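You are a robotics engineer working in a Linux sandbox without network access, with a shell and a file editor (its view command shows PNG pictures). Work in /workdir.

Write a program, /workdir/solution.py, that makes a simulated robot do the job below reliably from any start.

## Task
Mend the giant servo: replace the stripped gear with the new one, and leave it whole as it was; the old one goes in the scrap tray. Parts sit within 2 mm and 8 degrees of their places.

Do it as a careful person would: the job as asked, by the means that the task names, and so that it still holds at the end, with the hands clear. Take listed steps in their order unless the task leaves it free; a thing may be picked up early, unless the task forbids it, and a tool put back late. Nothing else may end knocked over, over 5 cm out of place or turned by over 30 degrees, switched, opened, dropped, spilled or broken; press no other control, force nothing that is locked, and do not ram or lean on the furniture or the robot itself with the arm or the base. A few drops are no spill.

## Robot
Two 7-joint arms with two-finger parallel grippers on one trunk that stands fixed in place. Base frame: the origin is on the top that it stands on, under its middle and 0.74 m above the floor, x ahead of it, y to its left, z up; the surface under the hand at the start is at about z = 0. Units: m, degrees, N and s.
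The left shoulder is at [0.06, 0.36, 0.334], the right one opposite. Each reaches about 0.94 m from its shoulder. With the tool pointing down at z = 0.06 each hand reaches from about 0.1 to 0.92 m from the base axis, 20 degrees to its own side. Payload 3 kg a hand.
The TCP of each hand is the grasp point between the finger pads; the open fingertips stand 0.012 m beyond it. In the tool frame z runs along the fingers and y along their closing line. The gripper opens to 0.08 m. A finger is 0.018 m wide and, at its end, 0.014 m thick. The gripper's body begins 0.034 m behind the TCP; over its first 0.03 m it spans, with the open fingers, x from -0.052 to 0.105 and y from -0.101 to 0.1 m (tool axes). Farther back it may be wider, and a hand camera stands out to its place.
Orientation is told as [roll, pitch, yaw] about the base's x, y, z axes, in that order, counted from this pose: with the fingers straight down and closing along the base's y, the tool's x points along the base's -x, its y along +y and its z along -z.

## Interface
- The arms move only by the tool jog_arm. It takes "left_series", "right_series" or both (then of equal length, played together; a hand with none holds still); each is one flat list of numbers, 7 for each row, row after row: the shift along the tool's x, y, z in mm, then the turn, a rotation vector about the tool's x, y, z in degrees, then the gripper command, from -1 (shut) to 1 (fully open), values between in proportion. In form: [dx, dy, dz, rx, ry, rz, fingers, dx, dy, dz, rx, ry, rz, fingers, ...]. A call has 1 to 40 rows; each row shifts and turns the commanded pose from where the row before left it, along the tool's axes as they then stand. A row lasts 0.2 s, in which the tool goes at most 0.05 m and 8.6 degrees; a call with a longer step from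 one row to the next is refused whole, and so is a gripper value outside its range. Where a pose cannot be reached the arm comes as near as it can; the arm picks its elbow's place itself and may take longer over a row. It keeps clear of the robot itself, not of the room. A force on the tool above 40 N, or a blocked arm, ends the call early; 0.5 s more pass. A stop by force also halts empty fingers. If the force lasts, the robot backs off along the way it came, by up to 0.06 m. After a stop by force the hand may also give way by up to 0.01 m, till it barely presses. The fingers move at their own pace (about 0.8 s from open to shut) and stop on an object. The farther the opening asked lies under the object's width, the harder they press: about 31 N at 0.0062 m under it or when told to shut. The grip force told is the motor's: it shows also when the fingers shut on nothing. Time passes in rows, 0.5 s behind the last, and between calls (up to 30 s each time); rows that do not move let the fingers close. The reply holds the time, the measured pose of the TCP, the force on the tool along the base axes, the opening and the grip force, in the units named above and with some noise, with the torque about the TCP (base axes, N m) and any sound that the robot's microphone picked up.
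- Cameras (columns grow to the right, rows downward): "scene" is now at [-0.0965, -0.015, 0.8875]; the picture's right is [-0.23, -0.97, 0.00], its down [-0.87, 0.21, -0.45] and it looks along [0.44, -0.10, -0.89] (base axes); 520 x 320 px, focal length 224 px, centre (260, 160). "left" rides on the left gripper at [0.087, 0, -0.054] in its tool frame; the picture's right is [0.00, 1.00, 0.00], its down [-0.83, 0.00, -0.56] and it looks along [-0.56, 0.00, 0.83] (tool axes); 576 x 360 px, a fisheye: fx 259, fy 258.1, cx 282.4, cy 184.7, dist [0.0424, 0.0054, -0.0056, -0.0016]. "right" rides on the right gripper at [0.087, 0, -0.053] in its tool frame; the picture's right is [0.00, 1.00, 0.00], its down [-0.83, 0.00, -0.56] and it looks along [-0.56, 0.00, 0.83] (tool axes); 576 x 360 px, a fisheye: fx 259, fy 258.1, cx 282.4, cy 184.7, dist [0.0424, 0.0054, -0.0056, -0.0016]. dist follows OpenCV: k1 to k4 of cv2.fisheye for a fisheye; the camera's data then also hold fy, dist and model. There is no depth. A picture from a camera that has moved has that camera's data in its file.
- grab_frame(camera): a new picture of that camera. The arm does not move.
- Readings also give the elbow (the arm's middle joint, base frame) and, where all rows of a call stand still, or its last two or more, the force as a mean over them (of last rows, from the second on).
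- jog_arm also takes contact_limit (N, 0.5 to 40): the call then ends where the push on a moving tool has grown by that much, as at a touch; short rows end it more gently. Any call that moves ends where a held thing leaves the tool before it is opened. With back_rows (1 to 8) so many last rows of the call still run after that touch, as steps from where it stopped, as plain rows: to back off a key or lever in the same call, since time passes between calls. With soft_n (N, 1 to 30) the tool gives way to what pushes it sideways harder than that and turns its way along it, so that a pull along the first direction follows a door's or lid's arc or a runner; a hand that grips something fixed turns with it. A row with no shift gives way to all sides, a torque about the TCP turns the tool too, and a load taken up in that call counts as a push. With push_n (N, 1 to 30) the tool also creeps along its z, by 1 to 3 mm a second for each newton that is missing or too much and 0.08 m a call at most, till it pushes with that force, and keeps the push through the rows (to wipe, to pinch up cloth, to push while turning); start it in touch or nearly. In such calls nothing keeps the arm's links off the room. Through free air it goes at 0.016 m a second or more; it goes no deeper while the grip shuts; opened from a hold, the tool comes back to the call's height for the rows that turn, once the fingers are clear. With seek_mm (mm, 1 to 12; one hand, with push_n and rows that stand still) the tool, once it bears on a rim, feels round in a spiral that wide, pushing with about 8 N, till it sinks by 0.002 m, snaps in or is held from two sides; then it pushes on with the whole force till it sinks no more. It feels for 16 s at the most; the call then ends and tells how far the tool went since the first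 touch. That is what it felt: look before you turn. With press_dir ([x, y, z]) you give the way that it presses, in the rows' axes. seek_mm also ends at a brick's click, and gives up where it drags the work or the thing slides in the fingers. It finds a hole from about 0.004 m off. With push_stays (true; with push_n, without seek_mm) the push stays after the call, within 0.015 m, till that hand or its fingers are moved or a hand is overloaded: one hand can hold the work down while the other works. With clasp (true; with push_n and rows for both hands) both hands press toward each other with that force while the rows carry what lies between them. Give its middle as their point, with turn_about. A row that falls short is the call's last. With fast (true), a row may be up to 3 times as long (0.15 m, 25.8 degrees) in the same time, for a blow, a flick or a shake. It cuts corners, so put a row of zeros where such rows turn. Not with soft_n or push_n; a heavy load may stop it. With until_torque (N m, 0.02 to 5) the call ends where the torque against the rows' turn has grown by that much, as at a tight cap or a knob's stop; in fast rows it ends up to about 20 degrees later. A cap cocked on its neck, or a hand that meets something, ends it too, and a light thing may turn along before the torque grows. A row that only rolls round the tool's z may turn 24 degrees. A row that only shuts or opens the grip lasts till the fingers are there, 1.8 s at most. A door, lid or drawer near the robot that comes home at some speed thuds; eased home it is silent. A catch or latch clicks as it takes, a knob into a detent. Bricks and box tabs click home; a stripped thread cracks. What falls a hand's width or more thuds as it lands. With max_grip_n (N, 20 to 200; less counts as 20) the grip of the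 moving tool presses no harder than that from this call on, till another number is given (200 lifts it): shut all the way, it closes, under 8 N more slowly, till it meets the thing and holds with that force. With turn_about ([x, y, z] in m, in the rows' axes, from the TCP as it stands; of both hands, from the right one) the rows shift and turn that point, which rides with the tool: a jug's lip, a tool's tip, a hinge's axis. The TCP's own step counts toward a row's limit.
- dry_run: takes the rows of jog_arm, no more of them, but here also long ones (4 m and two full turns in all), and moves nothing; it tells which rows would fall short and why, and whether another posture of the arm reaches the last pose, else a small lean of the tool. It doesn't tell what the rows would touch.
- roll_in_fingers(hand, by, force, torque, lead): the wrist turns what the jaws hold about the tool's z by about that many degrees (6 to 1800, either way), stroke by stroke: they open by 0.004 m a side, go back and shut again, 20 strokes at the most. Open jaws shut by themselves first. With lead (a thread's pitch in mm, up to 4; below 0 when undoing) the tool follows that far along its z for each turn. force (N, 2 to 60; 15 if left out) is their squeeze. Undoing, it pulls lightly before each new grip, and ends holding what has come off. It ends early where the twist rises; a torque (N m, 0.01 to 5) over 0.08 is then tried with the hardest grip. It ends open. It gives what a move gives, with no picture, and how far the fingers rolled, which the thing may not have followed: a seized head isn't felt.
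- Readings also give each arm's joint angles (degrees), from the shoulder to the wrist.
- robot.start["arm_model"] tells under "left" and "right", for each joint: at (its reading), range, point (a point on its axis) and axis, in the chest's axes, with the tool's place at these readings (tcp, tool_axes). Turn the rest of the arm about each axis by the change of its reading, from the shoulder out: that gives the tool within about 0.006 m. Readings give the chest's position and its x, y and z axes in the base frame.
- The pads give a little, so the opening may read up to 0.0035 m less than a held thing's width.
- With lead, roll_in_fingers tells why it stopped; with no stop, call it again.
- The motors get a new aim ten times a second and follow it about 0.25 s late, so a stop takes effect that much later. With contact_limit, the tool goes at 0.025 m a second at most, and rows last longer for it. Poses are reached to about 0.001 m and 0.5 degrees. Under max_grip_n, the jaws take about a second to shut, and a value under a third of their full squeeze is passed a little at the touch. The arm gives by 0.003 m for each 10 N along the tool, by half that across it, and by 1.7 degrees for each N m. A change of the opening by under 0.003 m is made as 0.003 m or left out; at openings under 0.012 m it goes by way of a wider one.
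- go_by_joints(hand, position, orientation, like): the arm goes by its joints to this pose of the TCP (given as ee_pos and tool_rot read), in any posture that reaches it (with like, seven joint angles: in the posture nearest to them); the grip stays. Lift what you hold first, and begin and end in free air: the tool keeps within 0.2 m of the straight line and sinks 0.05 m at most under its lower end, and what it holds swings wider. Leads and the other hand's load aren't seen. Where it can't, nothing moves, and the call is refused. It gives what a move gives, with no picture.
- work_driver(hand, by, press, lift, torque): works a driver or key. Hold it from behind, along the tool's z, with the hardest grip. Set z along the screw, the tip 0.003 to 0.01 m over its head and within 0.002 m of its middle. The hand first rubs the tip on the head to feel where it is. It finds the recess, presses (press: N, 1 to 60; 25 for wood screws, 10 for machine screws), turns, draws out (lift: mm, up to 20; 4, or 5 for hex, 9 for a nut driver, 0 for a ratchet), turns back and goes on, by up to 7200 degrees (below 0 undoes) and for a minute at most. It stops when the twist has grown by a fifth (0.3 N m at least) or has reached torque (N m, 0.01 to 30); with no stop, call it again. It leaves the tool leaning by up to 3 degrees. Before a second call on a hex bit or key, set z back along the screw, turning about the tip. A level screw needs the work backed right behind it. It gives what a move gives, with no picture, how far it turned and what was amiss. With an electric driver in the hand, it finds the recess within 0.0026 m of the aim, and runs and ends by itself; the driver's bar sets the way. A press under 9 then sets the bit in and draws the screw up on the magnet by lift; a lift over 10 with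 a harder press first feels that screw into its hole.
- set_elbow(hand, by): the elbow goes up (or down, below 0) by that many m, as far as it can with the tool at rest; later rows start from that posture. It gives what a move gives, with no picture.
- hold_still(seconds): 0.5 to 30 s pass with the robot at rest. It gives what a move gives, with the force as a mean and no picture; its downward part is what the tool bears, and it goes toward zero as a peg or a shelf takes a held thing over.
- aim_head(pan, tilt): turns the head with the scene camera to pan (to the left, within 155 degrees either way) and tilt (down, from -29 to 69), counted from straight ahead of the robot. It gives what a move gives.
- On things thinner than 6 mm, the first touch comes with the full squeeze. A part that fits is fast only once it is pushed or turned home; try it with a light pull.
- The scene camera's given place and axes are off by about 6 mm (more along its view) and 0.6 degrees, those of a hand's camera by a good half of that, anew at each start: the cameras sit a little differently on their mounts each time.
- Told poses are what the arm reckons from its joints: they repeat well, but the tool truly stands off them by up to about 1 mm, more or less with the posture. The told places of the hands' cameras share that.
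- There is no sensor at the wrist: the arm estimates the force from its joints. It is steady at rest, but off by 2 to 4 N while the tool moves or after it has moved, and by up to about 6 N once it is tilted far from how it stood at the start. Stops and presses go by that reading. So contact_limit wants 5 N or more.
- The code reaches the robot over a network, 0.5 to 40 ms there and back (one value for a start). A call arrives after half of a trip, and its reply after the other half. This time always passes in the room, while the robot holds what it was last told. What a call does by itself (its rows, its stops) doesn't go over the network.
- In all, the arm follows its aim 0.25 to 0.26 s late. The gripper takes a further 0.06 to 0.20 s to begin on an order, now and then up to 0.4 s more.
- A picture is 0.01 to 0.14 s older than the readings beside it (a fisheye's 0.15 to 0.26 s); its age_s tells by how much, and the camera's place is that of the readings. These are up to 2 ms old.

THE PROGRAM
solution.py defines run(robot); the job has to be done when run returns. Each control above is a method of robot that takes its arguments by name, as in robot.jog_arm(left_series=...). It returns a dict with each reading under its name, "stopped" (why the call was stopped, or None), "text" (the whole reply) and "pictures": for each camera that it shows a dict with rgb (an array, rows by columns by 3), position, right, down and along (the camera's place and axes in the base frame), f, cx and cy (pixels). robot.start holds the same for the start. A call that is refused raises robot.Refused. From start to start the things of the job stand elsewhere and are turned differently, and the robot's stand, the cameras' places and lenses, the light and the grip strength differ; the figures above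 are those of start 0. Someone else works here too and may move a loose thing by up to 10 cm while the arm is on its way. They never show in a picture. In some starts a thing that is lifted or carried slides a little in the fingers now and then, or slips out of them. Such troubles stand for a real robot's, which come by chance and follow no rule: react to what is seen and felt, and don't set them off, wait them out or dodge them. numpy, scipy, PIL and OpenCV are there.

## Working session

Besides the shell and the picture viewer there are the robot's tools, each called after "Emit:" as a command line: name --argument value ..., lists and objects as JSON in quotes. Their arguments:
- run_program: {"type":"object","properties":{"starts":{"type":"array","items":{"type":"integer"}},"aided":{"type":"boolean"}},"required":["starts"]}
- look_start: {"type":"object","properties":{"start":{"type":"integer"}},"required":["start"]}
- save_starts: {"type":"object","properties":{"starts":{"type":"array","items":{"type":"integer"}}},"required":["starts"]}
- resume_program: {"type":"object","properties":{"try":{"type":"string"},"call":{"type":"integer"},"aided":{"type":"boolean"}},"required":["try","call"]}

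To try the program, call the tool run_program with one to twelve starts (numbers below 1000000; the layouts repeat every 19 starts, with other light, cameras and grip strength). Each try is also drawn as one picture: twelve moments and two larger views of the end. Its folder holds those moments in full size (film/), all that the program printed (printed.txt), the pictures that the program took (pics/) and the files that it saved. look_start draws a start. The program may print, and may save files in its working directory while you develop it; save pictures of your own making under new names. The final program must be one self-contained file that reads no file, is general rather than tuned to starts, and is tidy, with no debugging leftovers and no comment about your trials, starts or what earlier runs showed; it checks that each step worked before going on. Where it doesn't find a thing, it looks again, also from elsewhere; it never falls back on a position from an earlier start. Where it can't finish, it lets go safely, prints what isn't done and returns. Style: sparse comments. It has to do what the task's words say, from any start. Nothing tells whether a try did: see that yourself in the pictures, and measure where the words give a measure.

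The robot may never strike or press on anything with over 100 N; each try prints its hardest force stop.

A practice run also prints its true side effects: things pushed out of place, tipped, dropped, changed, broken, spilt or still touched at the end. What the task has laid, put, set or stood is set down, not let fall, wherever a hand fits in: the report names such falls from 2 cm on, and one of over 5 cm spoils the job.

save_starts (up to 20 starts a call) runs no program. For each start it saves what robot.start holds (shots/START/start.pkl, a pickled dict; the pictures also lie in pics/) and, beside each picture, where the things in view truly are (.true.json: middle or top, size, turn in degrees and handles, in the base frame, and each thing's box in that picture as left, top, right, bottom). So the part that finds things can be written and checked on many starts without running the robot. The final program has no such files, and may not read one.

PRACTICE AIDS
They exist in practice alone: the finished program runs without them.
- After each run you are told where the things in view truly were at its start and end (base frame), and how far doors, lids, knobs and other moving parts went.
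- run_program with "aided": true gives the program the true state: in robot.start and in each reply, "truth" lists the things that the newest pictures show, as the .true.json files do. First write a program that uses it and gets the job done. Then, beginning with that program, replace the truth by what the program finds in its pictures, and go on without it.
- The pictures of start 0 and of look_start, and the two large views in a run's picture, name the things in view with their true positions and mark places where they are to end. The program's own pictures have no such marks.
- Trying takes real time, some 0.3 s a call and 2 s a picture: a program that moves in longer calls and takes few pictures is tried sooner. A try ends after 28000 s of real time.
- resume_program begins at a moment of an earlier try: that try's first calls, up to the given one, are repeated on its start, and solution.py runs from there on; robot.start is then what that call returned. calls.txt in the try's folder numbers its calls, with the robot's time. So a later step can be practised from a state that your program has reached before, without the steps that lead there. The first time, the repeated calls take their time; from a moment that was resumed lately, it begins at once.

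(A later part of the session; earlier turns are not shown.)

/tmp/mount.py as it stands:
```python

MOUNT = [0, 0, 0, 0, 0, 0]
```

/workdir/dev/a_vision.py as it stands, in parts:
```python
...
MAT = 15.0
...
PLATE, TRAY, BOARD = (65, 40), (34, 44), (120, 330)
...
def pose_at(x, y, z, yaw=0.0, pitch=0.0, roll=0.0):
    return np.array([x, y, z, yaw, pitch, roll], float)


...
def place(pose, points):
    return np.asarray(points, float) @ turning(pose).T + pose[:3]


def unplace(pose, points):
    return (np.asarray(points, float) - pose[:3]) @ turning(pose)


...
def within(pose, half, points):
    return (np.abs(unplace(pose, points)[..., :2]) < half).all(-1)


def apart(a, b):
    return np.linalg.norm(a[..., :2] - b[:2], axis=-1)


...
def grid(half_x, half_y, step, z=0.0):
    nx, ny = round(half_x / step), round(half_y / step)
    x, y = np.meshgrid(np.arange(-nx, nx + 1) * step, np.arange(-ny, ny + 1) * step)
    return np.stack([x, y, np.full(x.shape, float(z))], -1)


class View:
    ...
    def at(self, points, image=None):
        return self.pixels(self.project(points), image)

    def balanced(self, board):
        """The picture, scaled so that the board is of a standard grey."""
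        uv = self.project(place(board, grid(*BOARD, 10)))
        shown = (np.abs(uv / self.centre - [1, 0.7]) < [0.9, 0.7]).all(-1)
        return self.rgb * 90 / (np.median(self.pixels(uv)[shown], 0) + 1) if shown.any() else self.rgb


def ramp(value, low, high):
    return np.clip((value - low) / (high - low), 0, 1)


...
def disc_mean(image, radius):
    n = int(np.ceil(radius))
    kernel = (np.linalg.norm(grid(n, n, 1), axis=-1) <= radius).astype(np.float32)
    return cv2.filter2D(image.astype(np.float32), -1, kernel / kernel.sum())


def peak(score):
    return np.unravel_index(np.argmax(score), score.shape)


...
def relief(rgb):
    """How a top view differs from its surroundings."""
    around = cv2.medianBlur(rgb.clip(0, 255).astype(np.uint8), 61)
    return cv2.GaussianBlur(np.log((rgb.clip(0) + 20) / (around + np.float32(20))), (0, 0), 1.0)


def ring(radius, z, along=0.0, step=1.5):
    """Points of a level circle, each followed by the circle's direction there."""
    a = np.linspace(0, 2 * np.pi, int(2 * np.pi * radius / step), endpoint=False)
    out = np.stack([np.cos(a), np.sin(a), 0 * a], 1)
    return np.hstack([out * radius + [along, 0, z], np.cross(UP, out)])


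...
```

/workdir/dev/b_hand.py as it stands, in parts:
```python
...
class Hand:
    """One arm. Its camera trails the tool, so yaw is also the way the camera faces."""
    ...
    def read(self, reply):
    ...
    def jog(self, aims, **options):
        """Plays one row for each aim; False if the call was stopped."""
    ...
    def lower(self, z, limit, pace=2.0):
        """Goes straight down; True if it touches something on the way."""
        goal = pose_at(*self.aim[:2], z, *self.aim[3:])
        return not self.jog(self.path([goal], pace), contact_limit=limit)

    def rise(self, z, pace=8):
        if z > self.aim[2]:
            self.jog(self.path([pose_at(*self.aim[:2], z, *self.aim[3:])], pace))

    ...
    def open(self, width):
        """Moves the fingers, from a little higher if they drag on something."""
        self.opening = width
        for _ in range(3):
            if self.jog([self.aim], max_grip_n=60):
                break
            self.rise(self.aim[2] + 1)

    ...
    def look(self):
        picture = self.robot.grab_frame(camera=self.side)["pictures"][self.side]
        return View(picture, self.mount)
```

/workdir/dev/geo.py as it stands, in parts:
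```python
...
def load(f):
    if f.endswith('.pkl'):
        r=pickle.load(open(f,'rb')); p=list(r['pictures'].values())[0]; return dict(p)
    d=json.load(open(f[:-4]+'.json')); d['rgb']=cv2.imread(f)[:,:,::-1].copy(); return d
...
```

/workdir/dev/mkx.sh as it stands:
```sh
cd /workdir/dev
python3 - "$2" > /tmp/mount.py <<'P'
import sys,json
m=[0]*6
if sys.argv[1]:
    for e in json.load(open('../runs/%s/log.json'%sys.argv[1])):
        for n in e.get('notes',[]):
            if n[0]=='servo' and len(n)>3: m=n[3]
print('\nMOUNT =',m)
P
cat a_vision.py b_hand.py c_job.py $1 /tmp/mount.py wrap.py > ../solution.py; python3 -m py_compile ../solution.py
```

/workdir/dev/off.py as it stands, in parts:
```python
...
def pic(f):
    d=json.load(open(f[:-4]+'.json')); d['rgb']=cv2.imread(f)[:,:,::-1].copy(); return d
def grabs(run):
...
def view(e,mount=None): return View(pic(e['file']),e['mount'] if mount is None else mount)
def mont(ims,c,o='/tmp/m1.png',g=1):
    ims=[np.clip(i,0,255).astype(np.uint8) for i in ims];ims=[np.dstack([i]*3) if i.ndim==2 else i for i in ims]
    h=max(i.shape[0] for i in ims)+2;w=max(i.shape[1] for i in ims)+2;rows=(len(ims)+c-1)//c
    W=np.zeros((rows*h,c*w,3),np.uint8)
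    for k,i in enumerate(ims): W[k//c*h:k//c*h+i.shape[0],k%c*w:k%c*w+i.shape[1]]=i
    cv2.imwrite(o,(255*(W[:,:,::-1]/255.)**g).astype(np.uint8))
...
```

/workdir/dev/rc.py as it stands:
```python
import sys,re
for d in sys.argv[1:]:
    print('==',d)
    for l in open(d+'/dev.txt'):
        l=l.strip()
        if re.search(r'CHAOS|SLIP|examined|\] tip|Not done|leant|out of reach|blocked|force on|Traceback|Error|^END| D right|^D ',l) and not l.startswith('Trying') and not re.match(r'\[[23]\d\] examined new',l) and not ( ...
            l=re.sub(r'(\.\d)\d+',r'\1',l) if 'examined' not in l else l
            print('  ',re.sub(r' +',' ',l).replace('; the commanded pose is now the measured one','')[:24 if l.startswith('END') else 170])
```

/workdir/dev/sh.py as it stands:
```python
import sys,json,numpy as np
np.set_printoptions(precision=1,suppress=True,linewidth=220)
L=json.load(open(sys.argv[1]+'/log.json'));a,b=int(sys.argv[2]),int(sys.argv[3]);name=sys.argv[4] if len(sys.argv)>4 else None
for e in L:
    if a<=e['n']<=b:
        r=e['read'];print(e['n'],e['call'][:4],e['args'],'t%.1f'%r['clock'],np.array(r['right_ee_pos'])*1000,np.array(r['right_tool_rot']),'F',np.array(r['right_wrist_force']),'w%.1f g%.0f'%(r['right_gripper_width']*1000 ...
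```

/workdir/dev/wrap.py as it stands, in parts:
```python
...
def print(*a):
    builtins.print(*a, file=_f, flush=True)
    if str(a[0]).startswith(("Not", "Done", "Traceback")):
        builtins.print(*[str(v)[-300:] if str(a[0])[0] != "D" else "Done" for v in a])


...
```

```bash
cd /workdir; cat > dev/t10.py <<'E'
exec(open('/workdir/dev/off.py').read())
import pickle,collections
COL={'servo wheel':red,'gear cover':blue,'output gear':grey,'brass gear':yellow,'stripped gear':brown,'new gear':white}
H={'servo wheel':12.5,'gear cover':28,'output gear':22,'brass gear':10,'stripped gear':10,'new gear':10}
cases=pickle.load(open('/tmp/cases.pkl','rb'))
def sight(e,board):
    v=view(e);pts=place(board,grid(220,420,2,7));rgb=v.at(pts,v.balanced(board).astype(np.float32));return v,pts,rgb,relief(rgb)
def cast(v,p,z=22): return p+(v.eye-p)*((z-p[...,2:])/(v.eye[2]-p[...,2:]))
def shade(v,board,p):
    uv=unplace(board,cast(v,p))[:,:2]/2+[110,210]
    m=np.zeros((421,221),np.uint8);cv2.fillConvexPoly(m,cv2.convexHull(np.rint(uv).astype(np.int32)),1)
    return cv2.dilate(m,np.ones((5,5)))
def box(pose,hx,hy,lo,hi): return place(pose,[[x,y,z] for x in(-hx,hx) for y in(-hy,hy) for z in(lo,hi)])
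res=collections.defaultdict(list);ims=[]
for run,f,e in cases:
    s=f['truth']['giant servo'];board=pose_at(s[0]+40,s[1],MAT);servo=pose_at(s[0],s[1],0,90)
    v0,pts,_,ref=sight(f,board);v,pts,rgb,rel=sight(e,board)
    for name,t in e['truth'].items():
        if name not in COL or t[2]>60: continue
        if name=='new gear' and np.hypot(t[0]-f['truth'][name][0],t[1]-f['truth'][name][1])<5: continue
        if run.endswith('029_start1') and e['n']<400: continue
        diff=rel-ref
        odd=np.minimum(np.abs(rel).max(2),np.abs(diff).max(2))
        known=np.zeros(odd.shape)
        for o,q in e['truth'].items():
            if o in COL and o!=name and q[2]<60:
                p=pose_at(q[0],q[1],q[2],q[3])
                known=np.maximum(known,shade(v,board,box(p,36.6,17.2,-14,14) if o=='gear cover' else place(p,np.vstack([ring(15,z)[:,:3] for z in(-H[o]/2,H[o]/2)]))))
        top=shade(v,board,box(servo,37,18,60,113))
        def steep(x): return np.linalg.norm(np.gradient(x,axis=(0,1)),axis=0).max(2)
        sharp=np.minimum(steep(rel),steep(diff))
        r=10 if name=='gear cover' else 6
        likely=COL[name](rgb)*ramp(odd,.04,.2)
        on=0.6+0.4*within(board,BOARD,pts)
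        V={}
        V['a']=disc_mean(likely,r)*on*(1-.4*within(servo,np.add(PLATE,15),pts))
        V['b']=disc_mean(likely*(1-known)*(1-.5*top),r)*on*(1-.4*within(servo,np.add(PLATE,15),pts))
        for k,(lo,hi) in dict(c=(.02,.06),d=(.015,.1)).items():
            V[k]=V['b']*ramp(disc_mean(ramp(sharp,lo,hi)*(1-known)*(1-.5*top),r*1.5),0,.5)
        for k,score in V.items():
            score=score.copy();tt=cast(v,np.array(t[:3],float));rank=9;sc=[]
            for i in range(8):
                b=peak(score);sc.append(score[b])
                if apart(pts[b],tt)<(40 if name=='gear cover' else 16): rank=i;break
                score*=apart(pts,pts[b])>30
            res[name,k].append(rank)
            if name=='output gear' and k=='c': print(run[5:],e['n'],t,np.round(np.array(e['read']['right_ee_pos'])*1000),rank,np.round(sc,2))
for k in sorted(res): print(k,np.bincount(res[k]))
E
python3 dev/t10.py
```

```text
024_start6 107 [355, 12, 26, -90.0, 0] [311. 107. 319.] 0 [0.86]
024_start6 121 [355, 12, 26, -90.0, 0] [311. 107. 321.] 0 [0.68]
024_start6 161 [355, 12, 26, -90.0, 0] [310. 107. 320.] 0 [0.8]
024_start6 193 [358, -119, 28, 52.0, 120] [310. 108. 319.] 0 [0.83]
024_start6 240 [358, -119, 28, 52.0, 120] [310. 107. 319.] 0 [0.86]
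024_start6 269 [358, -119, 28, 51.0, 120] [310. 107. 319.] 9 [0.72 0.41 0.2  0.2  0.19 0.18 0.16 0.15]
024_start6 312 [358, -119, 28, 51.0, 120] [310. 107. 319.] 9 [0.61 0.42 0.39 0.31 0.2  0.19 0.16 0.14]
024_start9 111 [287, -2, 26, -90.0, 0] [304. 113. 319.] 0 [0.97]
024_start9 125 [287, -2, 26, -90.0, 0] [303. 113. 319.] 0 [0.97]
024_start9 165 [287, -2, 26, -90.0, 0] [303. 114. 320.] 0 [0.97]
024_start9 196 [347, -109, 28, 67.0, 119] [302. 114. 320.] 4 [0.84 0.74 0.51 0.45 0.4 ]
024_start9 232 [347, -109, 28, 67.0, 119] [302. 114. 319.] 0 [0.93]
024_start9 258 [347, -109, 28, 67.0, 119] [302. 113. 320.] 0 [0.83]
024_start9 297 [347, -109, 28, 67.0, 119] [303. 114. 321.] 0 [0.88]
025_start3 139 [298, -31, 26, -90.0, 0] [251.  55. 320.] 0 [0.76]
029_start0 87 [333, 81, 26, -90.0, 0] [296.  15. 320.] 0 [0.99]
029_start0 125 [333, 81, 26, -90.0, 0] [297.  15. 320.] 0 [1.]
029_start0 153 [333, 81, 26, -90.0, 0] [ 357. -184.  323.] 9 [1.   1.   1.   0.98 0.94 0.89 0.89 0.81]
029_start0 184 [333, 81, 26, -90.0, 0] [357. 214. 320.] 3 [1.   1.   1.   0.99]
029_start0 212 [333, 81, 26, -90.0, 0] [237.  14. 320.] 0 [0.99]
029_start0 238 [333, 81, 26, -90.0, 0] [298.  13. 319.] 0 [0.99]
029_start0 265 [333, 81, 26, -90.0, 0] [ 357. -187.  321.] 9 [1.   1.   1.   1.   0.94 0.93 0.9  0.84]
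029_start0 290 [333, 81, 26, -90.0, 0] [297.  14. 320.] 0 [0.99]
029_start0 333 [333, 81, 26, -90.0, 0] [297.  14. 320.] 0 [1.]
029_start0 359 [333, 81, 26, -90.0, 0] [297.  14. 320.] 0 [1.]
029_start0 377 [333, 81, 26, -90.0, 0] [297.  14. 320.] 0 [0.99]
029_start0 412 [333, 81, 26, -90.0, 0] [298.  14. 320.] 0 [1.]
029_start0 441 [333, 81, 26, -90.0, 0] [298.  15. 321.] 0 [1.]
029_start1 404 [343, -32, 26, -78.0, 0] [297. 113. 320.] 0 [0.97]
029_start13 94 [296, -34, 26, -90.0, 0] [250. 102. 320.] 0 [0.99]
029_start13 134 [296, -34, 26, -90.0, 0] [251. 103. 320.] 0 [0.97]
029_start13 228 [296, -34, 26, -90.0, 0] [252. 104. 320.] 0 [1.]
029_start13 253 [296, -34, 26, -90.0, 0] [252. 103. 320.] 0 [0.93]
029_start13 278 [296, -34, 26, -90.0, 0] [252. 103. 319.] 0 [0.93]
029_start13 291 [296, -34, 26, -90.0, 0] [252. 103. 319.] 0 [0.94]
029_start13 305 [296, -34, 26, -90.0, 0] [255. 103. 321.] 0 [0.96]
029_start13 318 [296, -34, 26, -90.0, 0] [255. 104. 321.] 0 [0.99]
029_start13 334 [296, -34, 26, -90.0, 0] [252. 103. 320.] 0 [0.99]
029_start13 350 [296, -34, 26, -90.0, 0] [253. 105. 321.] 0 [0.99]
029_start13 365 [296, -34, 26, -90.0, 0] [253. 104. 320.] 0 [0.96]
029_start15 153 [345, 200, 26, -90.0, 0] [300. 106. 320.] 0 [0.93]
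029_start3 105 [296, 152, 26, -90.0, 0] [252.  67. 320.] 0 [0.96]
029_start3 153 [296, 152, 26, -90.0, 0] [251.  68. 319.] 0 [0.96]
029_start3 181 [296, 152, 26, -90.0, 0] [252.  67. 319.] 0 [0.98]
029_start3 209 [296, 152, 26, -90.0, 0] [252.  67. 320.] 0 [0.96]
029_start4 174 [349, 233, 26, -100.0, 0] [304. 108. 321.] 0 [0.95]
('brass gear', 'a') [30]
('brass gear', 'b') [28  0  0  0  0  0  0  0  0  2]
('brass gear', 'c') [28  0  0  0  0  0  0  0  0  2]
('brass gear', 'd') [28  0  0  0  0  0  0  0  0  2]
('gear cover', 'a') [52]
('gear cover', 'b') [52]
('gear cover', 'c') [52]
('gear cover', 'd') [52]
('new gear', 'a') [2 1]
('new gear', 'b') [3]
('new gear', 'c') [3]
('new gear', 'd') [3]
('output gear', 'a') [34  5  1  1  0  0  0  0  0  5]
('output gear', 'b') [38  2  0  1  0  1  0  0  0  4]
('output gear', 'c') [40  0  0  1  1  0  0  0  0  4]
('output gear', 'd') [40  0  0  1  1  0  0  0  0  4]
('servo wheel', 'a') [55]
('servo wheel', 'b') [55]
('servo wheel', 'c') [55]
('servo wheel', 'd') [55]
('stripped gear', 'a') [32]
('stripped gear', 'b') [32]
('stripped gear', 'c') [32]
('stripped gear', 'd') [32]
```

```bash
cd /workdir; python3 dev/rc.py runs/029_start13 | tail -42 | head -30; python3 dev/sh.py runs/029_start13 214 250 "giant servo" | cut -c1-190; python3 dev/sh.py runs/029_start13 214 250 "brass gear" | sed -E 's/^([0-9]+) .* g[0-9]+ /\1 /' | uniq -f1
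```

```text
== runs/029_start13
   D right hand would fall short: row 6, 7 (row 6: the arm would meet the other arm; short by 0.0 m and 0.0 degrees; no clear posture reaches t
   CHAOS 88 [277.1 235.8 115.5 90.1 0. 0.1]
   [90] SLIP brass gear chaos [277.2 235.4 116.8 90.1 -0.1 0. ]
   [104] examined brass gear [254.95 235.41 20.48] 177.161 1.049 0.91 [255. 235. 20. -93. 180.]
   [140] examined brass gear [237.09 -72.51 20.64] 0.866 0.841 0.957 [ 237. -73. 20. -133. 0.]
   CHAOS 222 [224.5 112.1 116.5 90. 0. 0.1]
   [224] SLIP brass gear chaos [224.5 112. 116.5 90. 0. 0.1]
   [234] examined brass gear [223.8 111.49 93.06] 22.777 0.798 0.921 [ 224. 111. 93. -132. 22.]
   [235] tip [ 225.0 110.5 98.8 -215.7 20. 0. ] -2.7
   [241] SLIP brass gear the brass gear is not in the fingers [225.2 108.7 98.4 143.5 20.3 0.3]
   D right hand would fall short: row 7 (row 7: the arm would meet the robot's body; short by 0.0 m and 0.0 degrees; no clear posture reaches th
   D right hand would fall short: row 6, 7 (row 6: the arm would meet the robot's body; short by 0.0 m and 2.0 degrees; no clear posture reache
   [261] examined brass gear [297.03 282.27 20.26] 1.312 0.857 0.927 [297. 282. 20. 162. 0.]
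   CHAOS 272 [243. 153.1 116.3 90. 0. 0.1]
   [274] SLIP brass gear chaos [243.1 153.2 116.2 90. 0. 0.2]
   [284] examined brass gear [282.58 159.25 29.31] 61.192 0.598 0.882 [282. 158. 29. 171. 59.]
   [285] tip [282.8 160.8 36. 80. 20. 0. ] 81.1
   [287] SLIP brass gear something is in the way of the fingers [283.2 161.2 44.1 80.2 19.9 0.4]
   [297] examined brass gear [282.34 159.19 29.11] 61.254 0.617 0.888 [282. 158. 29. 171. 59.]
   [298] tip [282.6 160.7 35.9 80.2 20. 0. ] 81.2
   [301] SLIP brass gear something is in the way of the fingers [283.3 161.9 43.3 80.6 20. 0.7]
   [311] examined brass gear [282.34 159.23 29.67] 61.814 0.657 0.885 [282. 158. 29. 171. 59.]
   [312] tip [282.6 160.8 36.0 79.3 20. 0. ] 81.8
   [314] SLIP brass gear something is in the way of the fingers [283.6 161.4 42.7 79.6 20. 0.7]
   [324] examined brass gear [282.54 159.23 29.64] 61.217 0.607 0.873 [282. 158. 29. 172. 59.]
   [325] tip [282.8 160.8 35.9 80.3 20. 0. ] 81.2
   [329] SLIP brass gear something is in the way of the fingers [283.5 161.3 42.9 80.9 19.9 1. ]
   [340] examined brass gear [282.44 159.27 29.59] 60.717 0.663 0.87 [282. 158. 29. 172. 59.]
   [341] tip [282.7 160.8 35.9 80.2 20. 0. ] 80.7
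214 jog_ {} t337.4 [234.9  -3.1  39.3] [ 0.1  0.  90. ] F [-0.5  0.1  2. ] w41.0 g0 [225, 110, 54, -90.0, 0] 
215 jog_ {} t338.1 [235.8  -1.7  39.4] [ 0.1  0.1 90. ] F [-0.1 -0.2  1.5] w41.0 g0 [225, 110, 54, -90.0, 0] 
216 jog_ {'contact_limit': 10} t339.6 [235.9  -1.7  28.3] [ 0.1  0.  90. ] F [0.5 0.  1.7] w41.0 g0 [225, 110, 54, -90.0, 0] 
217 jog_ {} t340.4 [235.   -2.7  28.2] [ 0.1  0.  90. ] F [0.9 0.  1.4] w41.0 g0 [225, 110, 54, -90.0, 0] 
218 jog_ {} t341.1 [235.   -2.7  28.1] [ 0.1  0.  90. ] F [0.9 0.  1.3] w41.0 g0 [225, 110, 54, -90.0, 0] 
219 jog_ {} t341.9 [236.   -1.8  28.1] [ 0.1  0.1 90. ] F [ 0.7 -0.6  1.2] w41.0 g0 [225, 110, 54, -90.0, 0] 
220 jog_ {'max_grip_n': 60} t342.8 [236.   -1.8  28. ] [ 0.1  0.1 90. ] F [ 0.7 -0.6  1.2] w25.6 g28 [225, 110, 54, -90.0, 0] ['gripped']
221 jog_ {} t344.5 [235.7  -2.2  42.4] [ 0.1  0.1 90. ] F [ 0.5 -0.3  1.3] w25.6 g29 [225, 110, 54, -90.0, 0] 
222 jog_ {} t347.1 [224.5 112.1 116.5] [ 0.1  0.  90. ] F [-0.9  0.6  1. ] w25.6 g29 [225, 110, 54, -90.0, 0] 
223 jog_ {'max_grip_n': 60} t348.3 [224.5 112.  116.5] [ 0.1  0.  90. ] F [-1.   0.5  1.4] w28.4 g0 [225, 110, 54, -90.0, 0] 
224 jog_ {'max_grip_n': 60} t349.5 [224.5 112.  116.5] [ 0.1  0.  90. ] F [-0.9  0.6  1.2] w0.0 g23 [225, 110, 54, -90.0, 0] ['SLIP']
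225 jog_ {'max_grip_n': 60} t350.6 [224.5 112.  116.4] [ 0.1  0.  90. ] F [-0.9  0.5  1.2] w44.6 g0 [225, 110, 54, -90.0, 0] 
226 jog_ {} t352.1 [224.2 111.9 145.9] [ 0.1  0.  90. ] F [-0.9  0.3 -0.8] w44.6 g0 [225, 110, 54, -90.0, 0] 
227 jog_ {} t355.3 [252.1 103.8 319.6] [0.2 0.3 0.2] F [-0.9  0.9  0.9] w44.6 g0 [225, 110, 54, -90.0, 0] 
228 grab {'camera': 'right'} t355.3 [252.1 103.8 319.6] [0.2 0.3 0.2] F [-0.9  0.9  0.9] w44.6 g0 [225, 110, 54, -90.0, 0] ['lead']
229 jog_ {} t357.1 [225.1 110.8 169.6] [-0.1  0.  -4.6] F [-0.9 -0.4  1.1] w44.6 g0 [225, 110, 54, -90.0, 0] 
230 grab {'camera': 'right'} t357.1 [225.1 110.8 169.6] [-0.1  0.  -4.6] F [-0.9 -0.4  1.1] w44.6 g0 [225, 110, 54, -90.0, 0] 
231 jog_ {} t361.1 [224.7 111.  169.3] [  0.1   0.2 115.6] F [-1.3  0.5  0.5] w44.6 g0 [225, 110, 54, -90.0, 0] 
232 grab {'camera': 'right'} t361.1 [224.7 111.  169.3] [  0.1   0.2 115.6] F [-1.3  0.5  0.5] w44.6 g0 [225, 110, 54, -90.0, 0] 
233 jog_ {} t365.1 [225.  110.9 169.9] [  -0.1    0.2 -124.3] F [0.5 0.3 0.5] w44.6 g0 [225, 110, 54, -90.0, 0] 
234 grab {'camera': 'right'} t365.1 [225.  110.9 169.9] [  -0.1    0.2 -124.3] F [0.5 0.3 0.5] w44.6 g0 [225, 110, 54, -90.0, 0] ['examined']
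235 dry_ {} t365.1 [225.  110.9 169.9] [  -0.1    0.2 -124.3] F [0.5 0.3 0.5] w44.6 g0 [225, 110, 54, -90.0, 0] ['tip']
236 jog_ {} t383.9 [225.8 110.8 117.2] [  0.1  20.1 144.3] F [-1.2  0.7 -0.2] w41.8 g0 [225, 110, 54, -90.0, 0] 
237 jog_ {} t384.7 [224.6 110.6 117.2] [  0.1  20.1 144.3] F [-0.9  0.9 -0.2] w41.8 g0 [225, 110, 54, -90.0, 0] 
238 jog_ {} t385.4 [224.7 110.6 117.2] [  0.1  20.1 144.3] F [-0.9  0.9 -0.2] w41.8 g0 [225, 110, 54, -90.0, 0] 
239 jog_ {'contact_limit': 10} t387.5 [224.5 110.7  98.9] [  0.1  20.1 144.3] F [ 0.1  1.1 -0.6] w41.8 g0 [225, 110, 54, -90.0, 0] 
240 jog_ {} t388.3 [225.4 110.7  99. ] [  0.1  20.1 144.3] F [ 0.1  1.1 -0.8] w41.8 g0 [225, 110, 54, -90.0, 0] 
241 jog_ {'max_grip_n': 60} t393.8 [225.2 108.7  98.4] [  0.3  20.3 143.5] F [-2.6 -4.3 -0.2] w29.5 g30 [226, 111, 54, -89.0, 0] ['gripped', 'SLIP']
242 jog_ {} t395.8 [225.7 110.9 115.1] [  0.1  20.1 144.3] F [ 0.3  1.3 -1.2] w25.6 g29 [223, 113, 54, -73.0, 0] 
243 dry_ {} t395.8 [225.7 110.9 115.1] [  0.1  20.1 144.3] F [ 0.3  1.3 -1.2] w25.6 g29 [223, 113, 54, -73.0, 0] 
244 dry_ {} t395.8 [225.7 110.9 115.1] [  0.1  20.1 144.3] F [ 0.3  1.3 -1.2] w25.6 g29 [223, 113, 54, -73.0, 0] 
245 dry_ {} t395.8 [225.7 110.9 115.1] [  0.1  20.1 144.3] F [ 0.3  1.3 -1.2] w25.6 g29 [223, 113, 54, -73.0, 0] 
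246 jog_ {} t400.8 [296.9 278.3  42.1] [-0.2 19.9 90. ] F [-0.1  0.5  0.1] w25.6 g29 [223, 113, 54, -73.0, 0] 
247 jog_ {'contact_limit': 7} t403.2 [297.5 279.4  29.5] [-0.1 20.  90. ] F [ 0.3 -0.3  0.7] w25.6 g28 [223, 113, 54, -73.0, 0] ['down']
248 jog_ {'max_grip_n': 60} t404.1 [297.4 278.3  29.6] [-0.1 20.  90. ] F [0.  0.4 0.7] w35.6 g0 [223, 113, 54, -73.0, 0] 
249 jog_ {} t405.7 [297.4 278.8  54.3] [-0.1 20.  90. ] F [0.2 0.2 0. ] w35.6 g0 [223, 113, 54, -73.0, 0] 
250 jog_ {'max_grip_n': 60} t406.6 [297.4 278.8  54.1] [-0.1 20.  90. ] F [0.1 0.2 0.1] w45.7 g0 [223, 113, 54, -73.0, 0] 
214 [236, -3, 20, -133.0, 0] 
220 [236, -3, 20, -133.0, 0] ['gripped']
221 [235, -4, 35, -133.0, 0] 
222 [224, 111, 109, -133.0, 0] 
223 [224, 111, 93, -132.0, 22] 
224 [224, 111, 93, -132.0, 22] ['SLIP']
225 [224, 111, 93, -132.0, 22] 
228 [224, 111, 93, -132.0, 22] ['lead']
229 [224, 111, 93, -132.0, 22] 
234 [224, 111, 93, -132.0, 22] ['examined']
235 [224, 111, 93, -132.0, 22] ['tip']
236 [224, 111, 93, -132.0, 22] 
241 [226, 110, 90, -137.0, 1] ['gripped', 'SLIP']
242 [223, 113, 106, -144.0, 1] 
246 [297, 282, 34, 161.0, 1] 
247 [297, 283, 21, 162.0, 1] ['down']
248 [297, 282, 20, 162.0, 0] 
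```

```bash
cd /workdir; cat > /tmp/v.py <<'E'
exec(open('/workdir/dev/off.py').read())
G=grabs('runs/029_start13')
fs=[e['file'] for e in G if 278<=e['n']<=284]
print(fs, [e['truth'] for e in G if e['n']==284])
mont([pic(f)['rgb'] for f in fs],2,g=0.7)
E
python3 /tmp/v.py
```

```text
['runs/029_start13/pics/318_right.png', 'runs/029_start13/pics/320_right.png', 'runs/029_start13/pics/322_right.png', 'runs/029_start13/pics/324_right.png'] [{'new gear': [218, 131, 79, -73.0, 0], 'gear cover': [296, 207, 29, -90.0, 0], 'servo wheel': [296, 16, 22, -90.0, 0], 'giant servo leaflet': [529, 102, 133, -90.0, 0], 'scrap tray': [305, -140, 26, -90.0, 0], 'giant servo': [223, 113, 54, -73.0, 0], 'output gear': [296, -34, 26, -90.0, 0], 'brass gear': [282, 158, 29, 171.0, 59], 'stripped gear': [301, -139, 24, -180.0, 0]}]
```

View /tmp/m1.png

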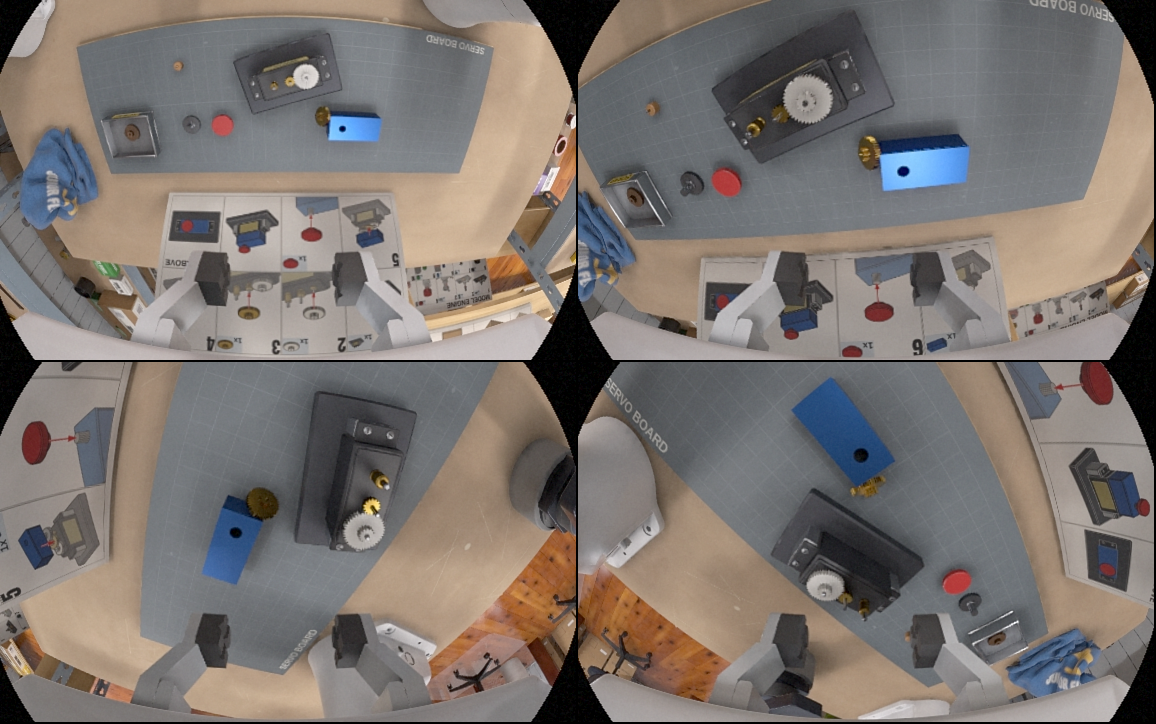

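```bash
cd /workdir; cat > dev/x5.py <<'E'


def run(robot):
    h = Hand(robot, "right")
    h.opening = h.width
    def st(tag):
        h.look()
        print(tag, h.at, h.width, h.force, robot.known.get("gear cover"))
    st("start")
    z = h.aim[2]
    h.open(0); st("shut")
    h.lower(z - 30, 7); st("down")
    h.open(70); st("wide")
    h.rise(z); st("up")
    h.lower(z - 30, 7); st("down")
    base = h.aim.copy()
    for d in (pose_at(0, 0, 0, 0, 8), pose_at(0, 0, 0, 0, -8)):
        h.jog([base + d] * 2); st("pitch")
    h.jog([base] * 2)
    h.rise(z); st("up")
    h.lower(z - 30, 7); st("down")
    base = h.aim.copy()
    for d in (pose_at(0, 0, 0, 0, 0, 8), pose_at(0, 0, 0, 0, 0, 0), pose_at(0, 0, 0, 0, 0, -8)):
        h.jog([base + d] * 2); st("roll")
    h.jog([base] * 2)
    h.rise(z); st("up")
E
sh dev/mkx.sh x5.py
```

```text
(no output)
```

Emit:
resume_program --try "029_start1" --call 68 --aided true

```text
start 1: the program ran to its end; ended at 114 s after 16 calls; force stops 0; side effects: none; picture: runs/030_start1/film.png
truly, at the start (base frame, m): new gear middle [0.255, -0.04, 0.03], turned -90.0 degrees; gear cover middle [0.275, 0.11, 0.083], turned -90.0 degrees; servo wheel middle [0.275, 0.091, 0.107], turned -90.0 degrees; scrap tray top [0.355, -0.14, 0.019], turned -90.0 degrees; giant servo leaflet middle [0.56, 0.11, 0.133], turned -90.0 degrees; scrap tray middle [0.355, -0.14, 0.026], turned -90.0 degrees; giant servo middle [0.275, 0.11, 0.054], turned -90.0 degrees; servo board middle [0.315, 0.11, 0.015], turned -90.0 degrees; club t-shirt middle [0.444, -0.365, 0.035], its own corners (two of the hem, then the upper outer ends) [[0.363, -0.36, 0.002], [0.439, -0.342, 0.001], [0.46, -0.463, 0.001],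 [0.383, -0.292, 0.003]], the middle of its top edge [0.536, -0.418, 0.002], 17% lying open
truly, at the end (base frame, m): new gear middle [0.255, -0.04, 0.03], turned -90.0 degrees; output gear middle [0.275, 0.091, 0.096], turned -90.0 degrees; gear cover middle [0.326, 0.229, 0.029], turned -90.0 degrees; servo wheel middle [0.342, 0.019, 0.022], turned -90.0 degrees; scrap tray top [0.355, -0.14, 0.019], turned -90.0 degrees; servo board middle [0.315, 0.11, 0.015], turned -90.0 degrees; giant servo middle [0.275, 0.11, 0.054], turned -90.0 degrees; giant servo leaflet middle [0.56, 0.11, 0.133], turned -90.0 degrees; scrap tray middle [0.355, -0.14, 0.026], turned -90.0 degrees
1217, in call
    rep = getattr(s.r, name)(**k)
           ~~~~~~~~~~~~^^
Refused: row 1 steps farther than a row can; nothing moved
```

```bash
cd /workdir; grep -v "T\[" runs/030_start1/dev.txt | head -14 | cut -c1-200
```

```text
start [341.3 229.   59.3  90.3   0.1   0.1] 44.4 [ 0.1  0.8 -1. ] [337, 229, 54, -90.0, 3]
shut [341.1 228.9  59.9  90.3   0.1   0.1] 34.6 [0.3 0.9 0.1] [341, 229, 54, -90.0, 2]
down [340.9 229.5  35.1  90.3   0.    0.1] 34.6 [-0.6 -1.3  0.6] [341, 230, 29, -90.0, 2]
wide [340.8 229.5  35.   90.3   0.    0.1] 70.6 [-0.8 -1.3  0.2] [324, 230, 30, -90.0, 4]
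up [341.8 228.6  59.3  90.2   0.1   0.1] 70.6 [-0.4 -0.4 -2.7] [325, 229, 54, -90.0, 4]
down [340.8 229.5  34.9  90.3   0.    0.1] 70.6 [ 0.  -2.   1.8] [324, 230, 30, -90.0, 4]
pitch [341.2 229.1  35.   90.2   7.8  -0.1] 70.6 [ 0.6 -0.2  0.4] [326, 229, 29, -90.0, 0]
Traceback (most recent call last):
  File "solution.py", line 1285, in run
    _run(spy)
    ~~~~^^^^^
  File "solution.py", line 1172, in run
    h.jog([base + d] * 2); st("pitch")
    ~~~~~^^^^^^^^^^^^^^^^
```

```bash
cd /workdir; ls runs/029_start13/film | head -20; python3 - <<'E'
exec(open('/workdir/dev/off.py').read())
fs=sorted(glob.glob('runs/029_start13/film/*.png'))
ims=[cv2.imread(f)[:,:,::-1] for f in (fs[1],fs[5])]
print(ims[0].shape)
mont(ims,2)
E
```

```text
00_0s.png
01_23s.png
02_54s.png
03_93s.png
04_120s.png
05_152s.png
06_197s.png
07_249s.png
08_311s.png
09_447s.png
10_568s.png
11_694s.png
(400, 640, 3)
```

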